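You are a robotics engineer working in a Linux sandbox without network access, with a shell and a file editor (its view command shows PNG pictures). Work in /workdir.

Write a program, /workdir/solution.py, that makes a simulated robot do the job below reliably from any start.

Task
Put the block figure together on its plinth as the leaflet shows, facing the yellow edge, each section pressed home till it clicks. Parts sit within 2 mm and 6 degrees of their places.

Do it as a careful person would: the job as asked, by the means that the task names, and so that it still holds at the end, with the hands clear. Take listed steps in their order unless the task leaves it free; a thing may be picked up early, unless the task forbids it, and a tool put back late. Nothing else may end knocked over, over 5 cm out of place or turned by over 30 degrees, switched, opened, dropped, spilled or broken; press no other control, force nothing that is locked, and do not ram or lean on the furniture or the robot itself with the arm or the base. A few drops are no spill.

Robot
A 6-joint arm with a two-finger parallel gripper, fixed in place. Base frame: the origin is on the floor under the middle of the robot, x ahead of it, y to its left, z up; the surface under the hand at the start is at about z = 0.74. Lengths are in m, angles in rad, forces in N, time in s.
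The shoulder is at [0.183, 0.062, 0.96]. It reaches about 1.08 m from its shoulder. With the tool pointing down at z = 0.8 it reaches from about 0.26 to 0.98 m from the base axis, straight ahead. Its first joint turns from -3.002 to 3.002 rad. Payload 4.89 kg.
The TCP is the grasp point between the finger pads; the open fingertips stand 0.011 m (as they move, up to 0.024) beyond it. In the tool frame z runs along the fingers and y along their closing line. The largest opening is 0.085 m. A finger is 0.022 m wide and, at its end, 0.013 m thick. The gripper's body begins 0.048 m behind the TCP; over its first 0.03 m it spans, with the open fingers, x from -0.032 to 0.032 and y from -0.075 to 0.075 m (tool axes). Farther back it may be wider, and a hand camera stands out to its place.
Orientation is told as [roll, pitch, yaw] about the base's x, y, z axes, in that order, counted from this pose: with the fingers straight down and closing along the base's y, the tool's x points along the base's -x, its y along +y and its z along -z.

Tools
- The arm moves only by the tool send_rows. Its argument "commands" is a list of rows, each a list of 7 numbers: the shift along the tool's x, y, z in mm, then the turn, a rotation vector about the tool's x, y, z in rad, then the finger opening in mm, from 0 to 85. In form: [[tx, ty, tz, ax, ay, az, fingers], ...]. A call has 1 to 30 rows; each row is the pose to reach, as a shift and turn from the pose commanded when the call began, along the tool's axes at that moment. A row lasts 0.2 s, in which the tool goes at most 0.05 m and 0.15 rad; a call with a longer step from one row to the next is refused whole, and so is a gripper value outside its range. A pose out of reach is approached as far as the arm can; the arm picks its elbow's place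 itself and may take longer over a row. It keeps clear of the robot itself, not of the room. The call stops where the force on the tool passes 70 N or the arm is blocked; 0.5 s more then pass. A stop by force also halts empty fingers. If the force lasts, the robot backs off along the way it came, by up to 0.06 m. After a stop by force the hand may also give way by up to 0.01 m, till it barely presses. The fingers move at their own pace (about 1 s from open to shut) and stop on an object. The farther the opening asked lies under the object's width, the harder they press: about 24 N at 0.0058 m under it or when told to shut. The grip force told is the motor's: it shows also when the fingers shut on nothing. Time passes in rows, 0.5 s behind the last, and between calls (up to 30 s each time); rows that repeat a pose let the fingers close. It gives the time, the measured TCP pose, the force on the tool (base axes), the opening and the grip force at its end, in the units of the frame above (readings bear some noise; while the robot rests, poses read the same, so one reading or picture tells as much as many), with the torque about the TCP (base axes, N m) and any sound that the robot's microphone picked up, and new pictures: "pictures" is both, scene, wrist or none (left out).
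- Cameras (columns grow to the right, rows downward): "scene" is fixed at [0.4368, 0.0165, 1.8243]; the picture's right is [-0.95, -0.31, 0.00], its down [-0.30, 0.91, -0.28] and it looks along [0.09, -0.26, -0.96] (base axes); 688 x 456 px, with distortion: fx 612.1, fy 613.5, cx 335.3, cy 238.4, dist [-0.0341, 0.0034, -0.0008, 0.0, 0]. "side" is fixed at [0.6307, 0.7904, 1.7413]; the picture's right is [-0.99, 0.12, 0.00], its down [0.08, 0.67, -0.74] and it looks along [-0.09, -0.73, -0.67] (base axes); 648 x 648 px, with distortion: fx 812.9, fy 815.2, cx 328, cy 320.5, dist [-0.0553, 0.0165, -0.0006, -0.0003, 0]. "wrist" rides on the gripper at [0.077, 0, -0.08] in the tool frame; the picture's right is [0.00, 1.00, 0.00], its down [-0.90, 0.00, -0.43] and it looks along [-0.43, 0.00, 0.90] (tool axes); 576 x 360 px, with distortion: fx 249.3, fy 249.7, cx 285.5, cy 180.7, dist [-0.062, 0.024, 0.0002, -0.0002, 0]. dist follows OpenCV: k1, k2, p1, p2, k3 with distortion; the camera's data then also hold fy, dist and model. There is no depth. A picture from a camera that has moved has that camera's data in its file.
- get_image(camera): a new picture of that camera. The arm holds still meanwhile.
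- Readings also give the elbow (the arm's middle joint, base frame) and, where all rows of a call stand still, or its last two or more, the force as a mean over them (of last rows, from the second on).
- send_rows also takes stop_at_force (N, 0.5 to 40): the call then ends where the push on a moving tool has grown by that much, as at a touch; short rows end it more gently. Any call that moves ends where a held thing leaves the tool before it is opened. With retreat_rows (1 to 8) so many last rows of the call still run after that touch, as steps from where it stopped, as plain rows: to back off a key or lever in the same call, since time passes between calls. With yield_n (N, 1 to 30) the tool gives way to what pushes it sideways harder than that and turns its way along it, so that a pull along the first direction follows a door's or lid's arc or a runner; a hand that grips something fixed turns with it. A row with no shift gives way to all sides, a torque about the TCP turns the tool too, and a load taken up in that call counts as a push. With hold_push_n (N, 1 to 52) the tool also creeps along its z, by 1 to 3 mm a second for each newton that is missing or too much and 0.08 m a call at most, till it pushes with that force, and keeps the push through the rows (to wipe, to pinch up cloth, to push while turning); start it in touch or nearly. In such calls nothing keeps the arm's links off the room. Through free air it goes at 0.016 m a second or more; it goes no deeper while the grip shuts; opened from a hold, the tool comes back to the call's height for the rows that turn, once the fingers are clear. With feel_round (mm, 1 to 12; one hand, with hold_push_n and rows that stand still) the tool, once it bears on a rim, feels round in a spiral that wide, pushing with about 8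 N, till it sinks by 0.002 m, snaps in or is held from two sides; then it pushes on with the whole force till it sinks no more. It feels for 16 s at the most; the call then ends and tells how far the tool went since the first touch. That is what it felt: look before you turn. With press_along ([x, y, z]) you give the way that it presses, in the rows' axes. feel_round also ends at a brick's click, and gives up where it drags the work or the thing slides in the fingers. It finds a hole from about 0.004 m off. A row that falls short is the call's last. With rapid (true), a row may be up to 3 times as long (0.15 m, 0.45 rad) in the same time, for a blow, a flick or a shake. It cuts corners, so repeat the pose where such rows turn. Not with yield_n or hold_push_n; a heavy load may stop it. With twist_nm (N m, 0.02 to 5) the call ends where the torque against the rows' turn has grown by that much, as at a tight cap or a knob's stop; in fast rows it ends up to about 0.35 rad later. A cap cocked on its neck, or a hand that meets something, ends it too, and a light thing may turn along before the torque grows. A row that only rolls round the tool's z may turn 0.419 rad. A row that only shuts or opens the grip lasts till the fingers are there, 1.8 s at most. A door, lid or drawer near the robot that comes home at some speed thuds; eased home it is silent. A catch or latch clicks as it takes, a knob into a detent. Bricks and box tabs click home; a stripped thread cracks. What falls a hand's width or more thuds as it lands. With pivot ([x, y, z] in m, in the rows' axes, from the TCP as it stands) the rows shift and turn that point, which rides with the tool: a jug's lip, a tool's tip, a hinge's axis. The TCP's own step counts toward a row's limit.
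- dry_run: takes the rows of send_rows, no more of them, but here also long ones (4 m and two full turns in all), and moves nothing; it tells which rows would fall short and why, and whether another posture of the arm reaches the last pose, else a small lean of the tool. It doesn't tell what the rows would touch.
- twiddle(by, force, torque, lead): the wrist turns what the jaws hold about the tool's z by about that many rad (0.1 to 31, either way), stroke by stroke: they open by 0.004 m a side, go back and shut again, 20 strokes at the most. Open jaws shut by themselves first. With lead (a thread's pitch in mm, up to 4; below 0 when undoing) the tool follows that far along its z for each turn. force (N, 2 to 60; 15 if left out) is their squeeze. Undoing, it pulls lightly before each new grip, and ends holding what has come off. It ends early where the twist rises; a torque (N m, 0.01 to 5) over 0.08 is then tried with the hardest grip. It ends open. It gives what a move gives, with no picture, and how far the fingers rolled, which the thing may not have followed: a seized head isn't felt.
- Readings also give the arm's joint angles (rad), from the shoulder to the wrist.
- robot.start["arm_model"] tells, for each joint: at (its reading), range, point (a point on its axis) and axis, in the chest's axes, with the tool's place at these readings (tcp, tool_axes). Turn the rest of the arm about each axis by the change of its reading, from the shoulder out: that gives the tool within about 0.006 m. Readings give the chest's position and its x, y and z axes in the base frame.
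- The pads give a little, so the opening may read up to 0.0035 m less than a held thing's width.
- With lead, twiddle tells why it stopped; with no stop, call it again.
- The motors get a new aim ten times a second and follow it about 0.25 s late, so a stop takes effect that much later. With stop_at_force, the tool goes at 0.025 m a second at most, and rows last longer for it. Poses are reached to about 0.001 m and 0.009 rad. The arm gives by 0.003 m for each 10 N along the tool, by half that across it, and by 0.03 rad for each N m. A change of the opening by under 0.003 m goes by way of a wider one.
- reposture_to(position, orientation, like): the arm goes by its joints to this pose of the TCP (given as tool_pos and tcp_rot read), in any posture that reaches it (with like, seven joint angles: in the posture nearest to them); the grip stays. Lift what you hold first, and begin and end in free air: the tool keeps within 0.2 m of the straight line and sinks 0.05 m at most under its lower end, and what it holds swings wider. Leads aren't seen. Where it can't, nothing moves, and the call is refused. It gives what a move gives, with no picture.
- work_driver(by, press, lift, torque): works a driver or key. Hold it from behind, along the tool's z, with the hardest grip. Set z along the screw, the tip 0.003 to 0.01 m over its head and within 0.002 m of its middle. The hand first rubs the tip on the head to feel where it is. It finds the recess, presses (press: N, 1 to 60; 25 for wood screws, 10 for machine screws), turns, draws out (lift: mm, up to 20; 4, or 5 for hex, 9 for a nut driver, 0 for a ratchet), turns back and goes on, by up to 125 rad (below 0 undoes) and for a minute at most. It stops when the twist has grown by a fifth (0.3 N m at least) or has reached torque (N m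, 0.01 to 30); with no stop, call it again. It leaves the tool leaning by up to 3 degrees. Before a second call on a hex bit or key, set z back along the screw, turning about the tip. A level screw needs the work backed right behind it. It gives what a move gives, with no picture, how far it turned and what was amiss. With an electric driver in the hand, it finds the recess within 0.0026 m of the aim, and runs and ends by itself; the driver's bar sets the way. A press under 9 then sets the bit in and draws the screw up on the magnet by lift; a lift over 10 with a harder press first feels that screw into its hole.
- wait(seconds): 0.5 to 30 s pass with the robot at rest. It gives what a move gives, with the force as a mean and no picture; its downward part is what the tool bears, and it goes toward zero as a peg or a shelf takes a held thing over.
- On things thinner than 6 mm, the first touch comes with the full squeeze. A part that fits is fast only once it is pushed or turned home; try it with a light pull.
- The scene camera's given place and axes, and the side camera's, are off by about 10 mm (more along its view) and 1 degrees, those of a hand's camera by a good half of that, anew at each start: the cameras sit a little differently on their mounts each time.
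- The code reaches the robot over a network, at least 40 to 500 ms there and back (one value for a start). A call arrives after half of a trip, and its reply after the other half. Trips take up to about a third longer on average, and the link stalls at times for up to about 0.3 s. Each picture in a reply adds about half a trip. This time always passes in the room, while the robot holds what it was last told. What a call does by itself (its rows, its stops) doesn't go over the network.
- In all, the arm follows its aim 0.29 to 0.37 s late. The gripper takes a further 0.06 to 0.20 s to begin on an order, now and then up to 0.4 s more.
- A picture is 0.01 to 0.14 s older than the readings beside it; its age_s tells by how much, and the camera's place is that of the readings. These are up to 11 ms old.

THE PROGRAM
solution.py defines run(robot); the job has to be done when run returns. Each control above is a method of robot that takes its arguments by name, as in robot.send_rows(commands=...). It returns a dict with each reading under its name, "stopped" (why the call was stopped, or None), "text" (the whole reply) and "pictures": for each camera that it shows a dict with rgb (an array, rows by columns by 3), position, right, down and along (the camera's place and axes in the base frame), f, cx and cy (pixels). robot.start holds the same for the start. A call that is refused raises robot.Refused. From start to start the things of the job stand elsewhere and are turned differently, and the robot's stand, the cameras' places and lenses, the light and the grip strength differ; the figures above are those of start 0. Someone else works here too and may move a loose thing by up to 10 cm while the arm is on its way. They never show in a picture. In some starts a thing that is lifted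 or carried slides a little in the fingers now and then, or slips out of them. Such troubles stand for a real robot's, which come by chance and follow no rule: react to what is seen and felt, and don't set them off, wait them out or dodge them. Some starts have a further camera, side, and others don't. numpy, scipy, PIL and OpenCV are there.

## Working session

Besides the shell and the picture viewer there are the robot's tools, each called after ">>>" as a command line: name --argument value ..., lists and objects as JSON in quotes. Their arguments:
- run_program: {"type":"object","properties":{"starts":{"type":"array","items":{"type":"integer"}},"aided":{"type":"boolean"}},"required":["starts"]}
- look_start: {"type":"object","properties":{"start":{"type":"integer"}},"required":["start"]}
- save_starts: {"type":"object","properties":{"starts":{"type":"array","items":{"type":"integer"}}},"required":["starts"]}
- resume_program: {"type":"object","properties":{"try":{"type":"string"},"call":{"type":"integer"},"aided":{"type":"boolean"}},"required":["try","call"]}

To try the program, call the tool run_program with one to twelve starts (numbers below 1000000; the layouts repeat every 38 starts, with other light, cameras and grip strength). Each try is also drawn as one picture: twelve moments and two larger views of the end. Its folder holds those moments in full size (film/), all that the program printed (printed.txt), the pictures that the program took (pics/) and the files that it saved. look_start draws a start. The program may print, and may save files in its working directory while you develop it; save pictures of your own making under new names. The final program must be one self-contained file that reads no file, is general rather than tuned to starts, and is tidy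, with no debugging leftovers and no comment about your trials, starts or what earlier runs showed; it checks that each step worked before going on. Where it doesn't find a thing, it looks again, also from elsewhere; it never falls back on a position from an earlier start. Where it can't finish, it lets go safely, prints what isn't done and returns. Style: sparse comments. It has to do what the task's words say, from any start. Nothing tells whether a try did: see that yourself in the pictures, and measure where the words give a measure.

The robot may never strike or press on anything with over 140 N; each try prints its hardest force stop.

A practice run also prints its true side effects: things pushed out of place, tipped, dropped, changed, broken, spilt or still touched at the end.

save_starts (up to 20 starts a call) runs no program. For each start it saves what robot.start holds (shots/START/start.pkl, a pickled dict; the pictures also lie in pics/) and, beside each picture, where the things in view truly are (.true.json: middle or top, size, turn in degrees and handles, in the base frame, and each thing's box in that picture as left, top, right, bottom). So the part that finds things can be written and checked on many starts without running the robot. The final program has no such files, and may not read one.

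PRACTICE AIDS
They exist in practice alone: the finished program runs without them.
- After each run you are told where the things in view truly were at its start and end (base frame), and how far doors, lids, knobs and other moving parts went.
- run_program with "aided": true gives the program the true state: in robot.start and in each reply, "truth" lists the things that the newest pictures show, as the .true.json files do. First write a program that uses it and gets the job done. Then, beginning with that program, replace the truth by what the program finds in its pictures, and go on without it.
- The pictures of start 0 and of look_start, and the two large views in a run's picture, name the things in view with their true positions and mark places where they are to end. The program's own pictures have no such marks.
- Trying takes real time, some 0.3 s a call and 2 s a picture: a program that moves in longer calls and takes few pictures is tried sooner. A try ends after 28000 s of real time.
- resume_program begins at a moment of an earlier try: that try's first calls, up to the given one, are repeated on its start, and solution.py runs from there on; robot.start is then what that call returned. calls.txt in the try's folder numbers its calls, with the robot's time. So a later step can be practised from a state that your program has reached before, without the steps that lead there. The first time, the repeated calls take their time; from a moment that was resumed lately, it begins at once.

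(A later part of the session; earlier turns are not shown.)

```bash
cd /workdir && for f in shim.py lax.py scramble.py dev.py lab2.py auto.py label.py; do echo "=== $f"; cat $f; done
```

```text
=== shim.py


# ---- development only
import pickle, time, traceback
_LOG=[]; _F=open('trace.txt','w'); _T0=time.process_time(); _depth=[0]; _truth=[None]
_NAMES={'left ear':'figure ear','right ear':'figure ear','white hand':'white figure hand','red hand':'red figure hand'}
def _p(*a): print('  '*_depth[0]+' '.join(str(x) for x in a),file=_F,flush=True)
def _err(name,shape,T):
    if _truth[0] is None or T is None: return ''
    c=[x for x in _truth[0] if x['name']==_NAMES.get(name,name)]
    if not c: return 'no truth'
    m=shape.middle(T)
    if shape is PLINTH: m=m-T[:3,1]*.0005
    x=min(c,key=lambda x:np.linalg.norm(x['centre']-m))
    yaw=min((wrap(np.arctan2((T@S)[1,0],(T@S)[0,0])-x['yaw']*DEG)/DEG for S in shape.twins),key=abs)
    d=(m-x['centre'])/MM
    return f"{'!!' if np.linalg.norm(d)>3 or (abs(yaw)>5 and x['tilt']<45) or abs(lean(T)/DEG-x['tilt'])>5 else ''}err {d.round(1)} yaw {yaw:.1f} tilt {lean(T)/DEG:.1f}/{x['tilt']}"
class _Proxy:
    def __init__(s,r): s._r=r; s.start=r.start; s.Refused=r.Refused; s.b=None; _truth[0]=r.start.get('truth')
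    def __getattr__(s,n): return getattr(s._r,n)
    def send_rows(s,**k):
        r=s._r.send_rows(**k); o={a:b for a,b in k.items() if a!='commands' and b}
        if 'stop_at_force' in o or 'hold_push_n' in o or r['stopped'] or r.get('heard'):
            _p('rows',len(k['commands']),list(o),'t',r['t'],str(r['stopped'])[:70],r.get('heard',''),r['ft_force'],'w',r['gripper_width'],r.get('the tool went since the first touch',''))
        if r['t']>_CAP: raise KeyboardInterrupt('cap')
        b=s.b
        if k.get('pictures'): _truth[0]=r.get('truth')
        if k.get('pictures')=='wrist':
            c=dict(r['pictures']['wrist']); st=r; tool=pose(r['tool_pos'],Rotation.from_euler('xyz',r['tcp_rot']).as_matrix()@TOOL_DOWN)
            c['rgb']=cv2.imencode('.png',c['rgb'])[1]
            c.update(tag=sys._getframe(4).f_code.co_name,tool_pos=st['tool_pos'],tcp_rot=st['tcp_rot'],gw=st['gripper_width'],truth=r.get('truth'),mount=b.mount.copy(),held=b.held and b.held.name,grasp=b.grasp,
                     belief=[(p.name,tool@b.grasp if p is b.held else p.pose) for p in b.scene.loose]+[('figure plinth',b.scene.figure.pose)],done=len(b.scene.figure.riders),mat=b.scene.mat.pose,leaflet=b.scene.leaflet.pose)
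            _LOG.append(c); _p('pic',len(_LOG)-1,'settled',((np.array(r['tool_pos'])-b.arm.state['tool_pos'])/MM).round(1))
        return r
_CAP=1300
def _wrap(cls,name,after=None):
    f=getattr(cls,name)
    def g(self,*a,**k):
        head=[getattr(x,'name','') for x in a[:1]]
        if cls is Builder: _p('>',name,*head,'t',self.arm.state['t'],'cpu',round(time.process_time()-_T0))
        _depth[0]+=1
        try:
            r=f(self,*a,**k)
            if after: after(self,r,*a,**k)
            return r
        except Trouble as e: _p('TROUBLE',e); raise
        finally: _depth[0]-=1
    setattr(cls,name,g)
def _explored(b,r):
    _p('mount',(b.mount[:3,3]/MM).round(1),(rotvec(b.mount)/DEG).round(2),'cloth',len(b.scene.cloth))
    for p in b.scene.loose: _p(p.name,p.pose is not None,_err(p.name,p.shape,p.pose))
def _hold(b,r,part,install):
    if r[0] is None: return _p('NO HOLD')
    T=part.pose@r[0].pose; _p('hold',(r[0].pose[:3,3]/MM).round(0),r[0].pose[:3,2].round(2),'cam',r[0].pose[:3,0].round(1),'w',round(r[0].width/MM),'open',round(r[1]/MM),'slant',round(slant(T)/DEG),'cost',round(r[0].cost,2))
_wrap(Builder,'explore',_explored); _wrap(Builder,'choose_hold',_hold)
_wrap(Builder,'gauge',lambda b,r:_p('grasp',(b.grasp[:3,3]/MM).round(1),_err(b.held.name,b.held.shape,b.arm.tool@b.grasp)))
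_wrap(Builder,'track_figure',lambda b,r,v:_p(r,_err('figure plinth',PLINTH,b.scene.figure.pose)))
_travel=Builder.travel
def _tr(b,goal,*a):
    r=_travel(b,goal,*a)
    if not r: _p('NO WAY',goal[:3,3].round(3))
    return r
Builder.travel=_tr
for _n in 'add pick install confirm set_down recover make_room search find_in inspect survey withdraw let_go'.split(): _wrap(Builder,_n)
_wrap(Scene,'seek',lambda s,r,body,*a,**k:_p('seek',getattr(body,'name','figure'),np.round(r,2),'flat' if body.slack is FLAT else 'free',_err(getattr(body,'name','figure plinth'),body.shape,body.pose)))
_wrap(Arm,'align',lambda a,r,goal:_p('align',((a.tool[:3,3]-goal[:3,3])/MM).round(1),round(angle_between(goal,a.tool),3),'t',a.state['t']))
_judge=judge
def judge(views,body,others=()):
    r=_judge(views,body,others)
    if sys._getframe(1).f_code.co_name!='seek': _p('judge',np.round(r,2))
    return r
_agree=Scene.agreement
def _ag(s,view,shape,T,others):
    r=_agree(s,view,shape,T,others)
    if r<-.1 or sys._getframe(1).f_code.co_name=='confirm': _p('agreement',round(r,2),[p.name for p in s.loose if p.pose is T])
    return r
Scene.agreement=_ag
import sys
_run=run; _init=Builder.__init__
def _i(s,robot): _init(s,robot); robot.b=s
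Builder.__init__=_i
def run(robot):
    px=_Proxy(robot); t=time.time()
    try: _run(px)
    except KeyboardInterrupt: print('CAP')
    except Exception: traceback.print_exc(); _p(traceback.format_exc())
    pickle.dump(_LOG,open('log.pkl','wb')); print('t',px.b.arm.state['t'],'cpu',round(time.process_time()-_T0),'pics',len(_LOG))
=== lax.py
SURE,LIKELY=.52,.36
Scene.seek.__closure__  # wrapped
for _c in Scene.seek.__closure__:
    if getattr(_c.cell_contents,'__name__','')=='seek': _c.cell_contents.__defaults__=(None,(0.0,),LIKELY)
=== scramble.py
def _true(part):
    c=[x for x in _truth[0] if x['name']==_NAMES.get(part.name,part.name)]
    return c[0 if part.name!='right ear' else -1] if c else None
def _run(robot):
    b=Builder(robot); arm,sc=b.arm,b.scene; rng=np.random.default_rng(int(abs(robot.start['pictures']['wrist']['position'][1]*1e5)))
    ov=View(arm.picture('scene'),np.eye(4)); sc.find_mat([ov]); sc.find_leaflet([ov]); up=[]
    def tp(x,s):
        R=rot(EZ*x['yaw']*DEG); return pose(np.array(x['centre'])-R@s.centre,R)
    sc.figure.pose=tp([x for x in _truth[0] if x['name']=='figure plinth'][0],PLINTH)
    refine([ov],[Body(PLINTH,sc.figure.pose,FLAT*1e-3)]+[Body(p.shape,tp(_true(p),p.shape),FLAT*1e-3) for p in sc.loose if _true(p) and _true(p)['tilt']==0],windows=(12,8,5,3),calibrate=True)
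    sc.find_mat([ov]); refine([ov],[sc.mat],windows=(8,5,3)); sc.find_leaflet([ov])
    def sync():
        for p in sc.loose:
            x=_true(p)
            if x: p.pose=tp(x,p.shape); p.x=x
    sync(); order=[sc.loose[i] for i in rng.permutation(15)]; n=0
    for p in order:
        if p.pose is None or p.x['tilt']>1 or n>=12: continue
        try:
            room=Room(sc,arm,but=p); _,hold,op=room.best_hold(p,[p.pose],.6,.6)
            if hold is None or not b.travel(backed(p.pose@hold.pose,APPROACH),op): continue
            grip=p.pose@hold.pose; arm.align(backed(grip,.03)); arm.line(grip,.005,stop_at_force=8); arm.grip(0)
            if arm.width<.008: b.let_go(op); continue
            b.held,b.grasp,p.pose=p,inv(arm.tool)@p.pose,None; arm.line(shifted(arm.tool,EZ*.03),.02)
            if rng.random()<.5: b.look()
            room=Room(sc,arm,held=(p.shape,b.grasp))
            for _ in range(60):
                spot=apply(sc.mat.pose,np.array([rng.uniform(-.3,.3),rng.uniform(-.06,.12),rng.uniform(.09,.14)+p.shape.radius*.5]))
                T=pose(spot,rot(EZ*(b.outward(spot)+rng.normal()*.5))@rot(-EY*rng.uniform(1.2,1.9))@TOOL_DOWN@rot(EZ*rng.choice([0,0,0,1.2,-1.2])))
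                if arm.reaches(T) and room.clearance(T,.085)>.012 and b.travel(T): break
            b.look(); arm.grip(.085); b.held=None; n+=1
            arm.line(Room(sc,arm).lifted(arm.tool,.98),.04)
            b.look_at(spot*[1,1,0]+[0,0,.77],b.outward(spot)+rng.normal()*.6,rng.uniform(.2,.28),.3); sync()
        except (Trouble,robot.Refused) as e:
            _p('scramble',e); b.held=None; arm.grip(.085); arm.line(Room(sc,arm).lifted(arm.tool,.98),.04)
    b.survey(int(rng.choice([-1,1]))); sync(); todo=[p for p in sc.loose if p.pose is not None and p.x['tilt']>3 and p.x['centre'][2]>.7]
    while todo:
        p=min(todo,key=lambda p:np.linalg.norm(p.middle-arm.tool[:3,3])); todo.remove(p); h=b.outward(p.middle)+rng.normal()*.5
        for turn in (-.9,.9): b.look_at(p.middle,h+turn,.15+p.shape.radius*.8,rng.uniform(.4,.7),p.shape.radius)
    print([(p.name[:9],p.x['tilt']) for p in sc.loose if p.pose is not None])
=== dev.py
import pickle,glob,json,sys,time,os
for f in sorted(glob.glob('/workdir/src/[a-x]_*.py')): exec(compile(open(f).read(),f,'exec'))
from mont import mont
SH={'figure plinth':PLINTH,'white-booted leg':leg(WHITE),'red-booted leg':leg(RED),'hip section':HIP,'belly section':BELLY,'chest section':CHEST,'neck section':NECK,'snout section':SNOUT,'brow section':BROW,'little crown':CROWN,'figure ear':EAR,'white-sleeved arm':arm(WHITE,-1),'red-sleeved arm':arm(RED,1),'white figure hand':hand(WHITE),'red figure hand':hand(RED)}
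def toolpose(c): return pose(c['tool_pos'],Rotation.from_euler('xyz',c['tcp_rot']).as_matrix()@TOOL_DOWN)
def truepose(x):
    s=SH[x['name']]; R=rot(EZ*x['yaw']*DEG); c=s.centre.copy()
    if s is PLINTH: c[1]-=0.0005
    T=pose(np.array(x['centre'])-R@c,R)
    for z in (0.74,0.748):
        if abs(T[2,3]-z)<0.0012: T[2,3]=z-0.0001
    return T
def load(run):
    L=pickle.load(open(run+'/log.pkl','rb')); M=np.eye(4); V=[]
    for c in L:
        if c['rgb'].ndim<3: c['rgb']=cv2.imdecode(c['rgb'],1)
        v=View(c,M,toolpose(c),c['gw']); v.truth=c['truth']; v.tag=c['tag']; v.c=c; v.belief=c.get('belief',[]); V.append(v)
    return V,M
def draw(v,things,f=4,box=None,gamma=0.7):
    im=((v.rgb[...,::-1]/255.)**gamma*255).astype(np.uint8)
    x0,y0,x1,y1=box if box is not None else (0,0,*v.size)
    im=cv2.copyMakeBorder(im,300,300,300,300,0)[y0+300:y1+300,x0+300:x1+300]
    im=cv2.resize(im,None,fx=f,fy=f,interpolation=cv2.INTER_CUBIC)
    for i,(s,T) in enumerate(things):
        _,p,w,k,o=v.outline(s,T,things[:i]+things[i+1:])
        for q in p: cv2.circle(im,tuple(np.round((q-[x0,y0]+.5)*f-.5).astype(int)),1,(255,0,255),-1)
    return im
def crop(v,s,T,things=None,size=(400,300),k=1.15):
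    c=v.project(s.middle(T)); r=s.radius/np.linalg.norm(s.middle(T)-v.eye)*v.focal[0]*k
    w=int(r)+1; h=int(w*size[1]/size[0]); c=np.clip(c,-50,v.size+50).astype(int); w=min(w,240);h=min(h,180)
    return cv2.resize(draw(v,things if things is not None else [(s,T)],size[0]/(2*w),(c[0]-w,c[1]-h,c[0]+w,c[1]+h)),size)
NAMES={'left ear':'figure ear','right ear':'figure ear','white hand':'white figure hand','red hand':'red figure hand'}
def compare(name,shape,T,truth):
    if T is None: return 9,999,999
    x=min((x for x in truth if x['name']==NAMES.get(name,name)),key=lambda x:np.linalg.norm(x['centre']-shape.middle(T)))
    if x['tilt']<3: d,a=shape.gap(T,truepose(x)); return d,a/DEG,x['tilt']
    return np.linalg.norm(x['centre']-shape.middle(T)),abs(lean(T)/DEG-x['tilt']),x['tilt']
=== lab2.py
# label runs of the real program: lab2.py run...
from auto import *
import auto
for run in sys.argv[1:]:
    t=time.time(); V,M=load(run); name=run.split('/')[1]; f=f'fits/{name}.pkl'; known=None
    c=V[-1].c; M[:]=c['mount']; M1=M.copy(); mat,leaf=c['mat'],c['leaflet']; lay=int(name.split('start')[1])%38
    _,mat,leaf=pickle.load(open(f'fits/scene{lay}.pkl','rb'))
    if os.path.exists(f): M[:],mat,leaf,known=pickle.load(open(f,'rb'))
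    seen=set(); W=[]
    for v in V:
        k=(tuple((v.eye*50).round()),tuple((v.camera[:3,0]*5).round()),v.c['done'],v.c['held'],str(v.truth))
        if k not in seen and v.truth: seen.add(k); W.append(v)
    V=W
    mat=Body(MAT,mat,FLAT*[1,1,1,1,1,1e-4]); leaf=Body(LEAFLET,leaf,FLAT*[.3,.3,1,1,1,.05]); I=solve(V,mat,leaf,first=(8,5) if M1[:3,3].any() else (14,10,6,4),known=known); D=inv(M1)@M
    B=[b for b in I.values() if b.pose is not None and len(b.views)>5 and b.x['tilt']==0]
    off=np.mean([b.middle-b.shape.middle(b.anchor) for b in B],0)
    print(name,len(V),'dM',(D[:3,3]*1000).round(1),(rotvec(D)/DEG).round(2),'off',(off*1000).round(2),[(b.x['name'][:9],b.x['tilt'],len(b.views)) for b in I.values() if b.pose is None],round(time.time()-t),flush=True)
    pickle.dump((M,mat.pose,leaf.pose,{k:b.pose for k,b in I.items()}),open(f,'wb')); write(name,V,mat,leaf)
=== auto.py
from dev import *
import label as LB, inspect
src=open('src/d_fit.py').read(); src=src[src.index('def refine('):src.index('def coverage(')]
src=src.replace('def refine(','def refine2(').replace("            edges = find_edges(view, body, pieces_of(bodies, body) + list(others), window)","            edges = find_edges(view, body, pieces_of(view.bodies, body) + list(others), window) if body in view.bodies else None").replace("[body.pose for body in bodies]","[getattr(body,'anchor',body.pose) for body in bodies]")
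exec(src)
def fits(x,s,T,d=.003,a=5):
    yaw=min(abs(wrap(np.arctan2((T@S)[1,0],(T@S)[0,0])-x['yaw']*DEG)) for S in s.twins)/DEG
    return np.linalg.norm(s.middle(T)-x['centre'])<d and abs(lean(T)/DEG-x['tilt'])<a and (x['tilt']>45 or yaw<a+3)
def hunt(sc,b,views,others,x,start=None):
    s=b.shape; c=np.array(x['centre']); near=sorted((v for v in views if v.shows(c[None],5)[0]),key=lambda v:np.linalg.norm(v.eye-c))[:5]
    if not near: return
    if x['tilt']>40: near=[plain(v) for v in near]
    if start is not None: P=[start]
    else:
        t=x['tilt']*DEG; R=[]
        if t<45*DEG:
            for a in np.arange(24)*15*DEG:
                r=rot(np.array([np.cos(a),np.sin(a),0])*t); R.append(rot(EZ*(x['yaw']*DEG-np.arctan2(r[1,0],r[0,0])))@r)
        else: R=[rot(EZ*a)@rot(EX*t)@rot(EZ*k) for a in np.arange(24)*15*DEG for k in np.arange(8)*np.pi/4]
        P=np.array([pose(c-r@s.centre,r) for r in R]); sco=sum(clue(v).match(s,P,np.zeros((1,3)))[:,0] for v in near); Q=[]
        for k in np.argsort(-sco)[:20]:
            if all(s.gap(P[k],o)[1]>25*DEG for o in Q): Q.append(P[k])
        P=Q[:3]
    res=[]
    for T in P:
        t=Body(s,shifted(T,c-s.middle(T)),np.r_[.0004,.0004,.0004,.3,.3,.3]); refine(near,[t],others,(6,4,3,3))
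        up=t.pose[2,:3]; ax=np.eye(3)[np.abs(up).argmax()]*np.sign(up[np.abs(up).argmax()])
        if x['tilt'] in (90,180) and up@ax>.98:
            T=pose(c,t.pose[:3,:3]@turn_onto(ax,up))@pose(-s.centre); t=Body(s,T,np.r_[.0003,.0003,.0003,.003,.003,.1]); refine(near,[t],others,(4,3))
        q,am=judge(near,t,others)
        if fits(x,s,t.pose): res.append((q,t.pose))
    if res:
        q,T=max(res,key=lambda r:r[0])
        if q>.36: b.pose=T; b.anchor=shifted(T,c-s.middle(T)); b.slack=np.r_[.0004,.0004,.0004,.02,.02,.02]
import copy
def plain(v):
    w=copy.copy(v); w.evidence=(classify(v.rgb)@(255*(COLOUR[:,None]==COLOUR)).astype('f')*.999).astype(np.uint8); return w
_cl={}
def clue(v):
    if v not in _cl:
        if len(_cl)>8: _cl.pop(next(iter(_cl)))
        _cl[v]=Clues(v)
    return _cl[v]
def solve(V,mat,leaf,first=(8,5),known=None):
    I={}
    for v in V:
        v.all=[]
        for x in v.truth:
            if x['name'] not in SH: continue
            k=(x['name'],tuple(x['centre']),x['yaw'],x['tilt'])
            if k not in I:
                b=I[k]=Body(SH[x['name']]); b.x=x; b.views=[]; b.key=k
                if x['tilt']<2:
                    b.pose=b.anchor=truepose(x); flat=x['tilt']==0 and min(abs(b.pose[2,3]-z) for z in (.7399,.7479))<1e-5
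                    b.slack=np.r_[.0003,.0003,.0001,.001,.001,.005] if flat else np.r_[.0004,.0004,.0005,[.01+x['tilt']*.015]*2,.005]
                elif known and k in known and known[k] is not None:
                    b.pose=known[k]; b.anchor=shifted(b.pose,x['centre']-b.middle); b.slack=np.r_[.0004,.0004,.0004,.1,.1,.1]
            I[k].views.append(v); v.all.append(I[k])
    def joint(w,furn=()):
        for v in V: v.bodies=[b for b in v.all if b.pose is not None]+list(furn)
        refine2(V,[b for b in I.values() if b.pose is not None]+list(furn),windows=w,calibrate=True)
    joint(first)
    for b in I.values():
        if b.pose is None:
            v=b.views[0]; st=[T for n,T in getattr(v,'belief',[]) if NAMES.get(n,n)==b.x['name'] and T is not None and fits(b.x,b.shape,T,.004,6)]
            hunt(None,b,b.views,pieces_of(v.all,b),b.x,st[0] if st else None)
    joint((4,3))
    for f in (mat,leaf):
        if f is not None:
            for v in V: v.bodies=[b for b in v.all if b.pose is not None]+[f]
            refine2(V[:40],[f],windows=(6,4))
    return I
def write(name,V,mat,leaf,extra=1):
    for i,v in enumerate(V):
        th=[(b.shape,b.pose) for b in v.all if b.pose is not None]; un=[(np.array(b.x['centre']),b.shape.radius+.003) for b in v.all if b.pose is None]
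        lab,o=LB.label(v,th,un,mat.pose,leaf.pose if leaf else None); LB.store(f'{name}_{i}',v,lab,o,th,[LB.weight(*t) for t in th])
if __name__=='__main__':
    Ms=pickle.load(open('mounts0.pkl','rb')); F=pickle.load(open('furn0.pkl','rb')); os.makedirs('fits',exist_ok=True)
    for run in list(Ms)[int(sys.argv[1])::2]:
        t=time.time(); V,M=load(run); M[:]=Ms[run]; leaf,mat=F[run]; f=f'fits/{run[5:]}.pkl'; known=None
        if '005' in run: leaf=pickle.load(open('leaf5.pkl','rb'))
        mat=pose(mat[:3,3],rot(EZ*45*DEG))
        if os.path.exists(f): M[:],mat,leaf,known=pickle.load(open(f,'rb'))
        M0=M.copy(); mat=Body(MAT,mat,FLAT*[1,1,1,1,1,1e-4]); leaf=Body(LEAFLET,leaf,FLAT*[.05,.05,1,1,1,.005]); I=solve(V,mat,leaf,known=known); D=inv(M0)@M
        q=[judge(b.views,b,pieces_of(b.views[0].all,b))[0] for b in I.values() if b.pose is not None]
        print(run,(D[:3,3]*1000).round(1),(rotvec(D)/DEG).round(2),(M[:3,3]*1000).round(1),np.percentile(q,[0,50,100]).round(2),[(b.x['name'],b.x['tilt'],len(b.views)) for b in I.values() if b.pose is None],round(time.time()-t),flush=True)
        pickle.dump((M,mat.pose,leaf.pose,{k:b.pose for k,b in I.items()}),open(f,'wb')); write(run[5:],V,mat,leaf)
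=== label.py
from dev import *
U=np.array([1,1,0])/2**.5; W=np.array([1,-1,0])/2**.5
PAL=np.array([(0,0,0),(120,120,160),(60,60,90),(90,30,120),(0,255,255),(0,170,200),(0,110,130),(0,0,255),(0,0,150),(120,0,255),(255,255,255),(200,200,160),(255,180,220),(0,255,0),(0,140,0),(255,120,0),(160,60,0),(170,170,170),(150,220,200),(0,120,255)]+[(255,0,255)]*236,np.uint8)
def core_boxes(op):
    b=finger_boxes(op)[[0,1,5,6]].copy(); b[:,0]+=.002; b[:,1]-=.002; return b
_c={}
def label(v,things,unknown,mat,leaf):
    """things [(shape,T)], unknown [(centre,radius)]"""
    w,h=v.size; key=(w,h,*v.focal,*v.middle,*v.dist)
    if key not in _c: _c.clear(); _c[key]=(v.rays(grid(np.arange(h),np.arange(w))[:,::-1].astype(float))@v.camera[:3,:3]).astype('f')
    rays=_c[key]@v.camera[:3,:3].T
    th=list(things)+[(MAT,mat)]+([(LEAFLET,leaf)] if leaf is not None else [])
    d,k,o=v.trace(th,rays); lab=k.astype(np.uint8)
    kit=((o>=0)&(o<len(things))).reshape(h,w); ign=np.zeros(h*w,bool)
    unk=np.zeros(h*w,bool)
    for c,r in unknown:
        to=c-v.eye; unk|=(rays@to>np.sqrt(max(to@to-r*r,0)))&(d>np.linalg.norm(to)-r)
    sub=rays.reshape(h,w,3)[::4,::4].reshape(-1,3); up=lambda m:cv2.resize(m.reshape((h+3)//4,-1).astype(np.uint8),(w,h),interpolation=cv2.INTER_NEAREST).ravel()>0
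    Rm=np.c_[U,W,EZ]; o3=(v.eye-mat[:3,3])@Rm
    ign|=up(np.isfinite(entry(np.array([[[.52,-.2,0],[1.6,.5,.02]],[[.52,.15,0],[1.2,.45,.28]]]),o3,sub@Rm)[0]))&(o<0)
    zone=up(np.isfinite(entry(np.array([[[-.68,-.22,0],[-.34,.42,.1]],[[0.05,.17,0],[.55,.5,.1]]]),o3,sub@Rm)[0]))
    hsv=cv2.cvtColor(cv2.GaussianBlur(v.rgb,(0,0),1.2),cv2.COLOR_RGB2HSV)
    m=(hsv[...,1]>172)&(hsv[...,0]>14)&(hsv[...,0]<32)&(hsv[...,2]>25)&zone.reshape(h,w)&(o<0).reshape(h,w)&~unk.reshape(h,w)&~ndimage.binary_dilation(kit,iterations=3)
    m=ndimage.binary_opening(m,iterations=2); lb,n=ndimage.label(m); m=np.isin(lb,[i for i in range(1,n+1) if (lb==i).sum()>150])
    hull=np.zeros((h,w),np.uint8)
    for c in cv2.findContours(m.astype(np.uint8),cv2.RETR_EXTERNAL,cv2.CHAIN_APPROX_SIMPLE)[0]: cv2.fillConvexPoly(hull,cv2.convexHull(c),1)
    m=ndimage.binary_fill_holes(m)
    free=o<0
    ign|=(ndimage.binary_dilation(hull>0,iterations=2)&~m).ravel()&free
    lab[m.ravel()&free]=FIRST[CLOTH]
    for kk,it in ((FIRST[FELT],2),(FIRST[PAPER],3)):
        a=(lab==kk).reshape(h,w); z=(lab==0).reshape(h,w)
        ign|=((ndimage.binary_dilation(a,iterations=it)&z)|(ndimage.binary_dilation(z,iterations=it-1)&a)).ravel()
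    if leaf is not None:
        ign|=up(np.isfinite(entry(np.array([[[-.22,0,0],[.22,.17,.02]]]),apply(inv(pose(leaf[:3,3]*[1,1,0]+[0,0,.74],leaf[:3,:3]@rot(EX*30*DEG))),v.eye),sub@(leaf[:3,:3]@rot(EX*30*DEG)))[0]))&(lab==0)
    ign|=unk
    if v.tool is not None:
        low=np.arange(h*w)>=w*130; fd=np.full(h*w,np.inf); fd[low]=v.finger_distance(rays[low],2*MM)
        back=inv(v.tool); near=np.flatnonzero(np.isfinite(fd)); cd=np.full(h*w,np.inf); cd[near]=entry(core_boxes(v.opening),apply(back,v.eye),rays[near]@back[:3,:3].T)[0]
        ign|=fd<d; core=cd<d; ign&=~core; lab[core]=0
    lab[ign]=255
    return lab.reshape(h,w),o.reshape(h,w)
def store(name,v,lab,o,things,wts):
    os.makedirs('ds',exist_ok=True); np.save(f'ds/{name}.npy',np.dstack([v.rgb,lab])); C=[]
    for i,(s,T) in enumerate(things):
        yy,xx=np.nonzero((o==i)&(lab<255)&(lab>0))
        if len(xx)>40:
            j=np.random.randint(len(xx),size=6); C+=[(xx[a],yy[a],wts[i]*min(1,len(xx)/600)**.5) for a in j]
    np.save(f'ds/{name}.c.npy',np.array(C).reshape(-1,3))
def weight(s,T):
    cols=set(COLOUR[s.kinds]); return (2.5 if cols=={WHITE} else 1.5 if WHITE in cols or s is EAR else 1)*(3 if lean(T)>.8 else 1)
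def show(v,lab): return np.hstack([v.rgb[...,::-1],(PAL[lab]*.6+v.rgb[...,::-1]*.4).astype(np.uint8)])
if __name__=='__main__':
    Ms=pickle.load(open('mounts0.pkl','rb')); F=pickle.load(open('furn0.pkl','rb')); ims=[]
    for run in list(Ms)[int(sys.argv[1])::2]:
        if run.endswith('63'): continue
        V,M=load(run); M[:]=Ms[run]; leaf,mat=F[run]
        if '005' in run: leaf=pickle.load(open('leaf5.pkl','rb'))
        mat=pose(mat[:3,3],rot(EZ*45*DEG))
        for i,v in enumerate(V):
            th=[(SH[x['name']],truepose(x)) for x in v.truth if x['tilt']==0]
            un=[(np.array(x['centre']),SH[x['name']].radius+.003) for x in v.truth if x['tilt']>0]
            lab,o=label(v,th,un,mat,leaf); store(f'{run[5:]}_{i}',v,lab,o,th,[weight(*t) for t in th])
            if i in (4,): ims.append(cv2.resize(show(v,lab),None,fx=.7,fy=.7,interpolation=cv2.INTER_AREA)); cv2.imwrite(f'v/lab{sys.argv[1]}.png',mont(ims,2))
```

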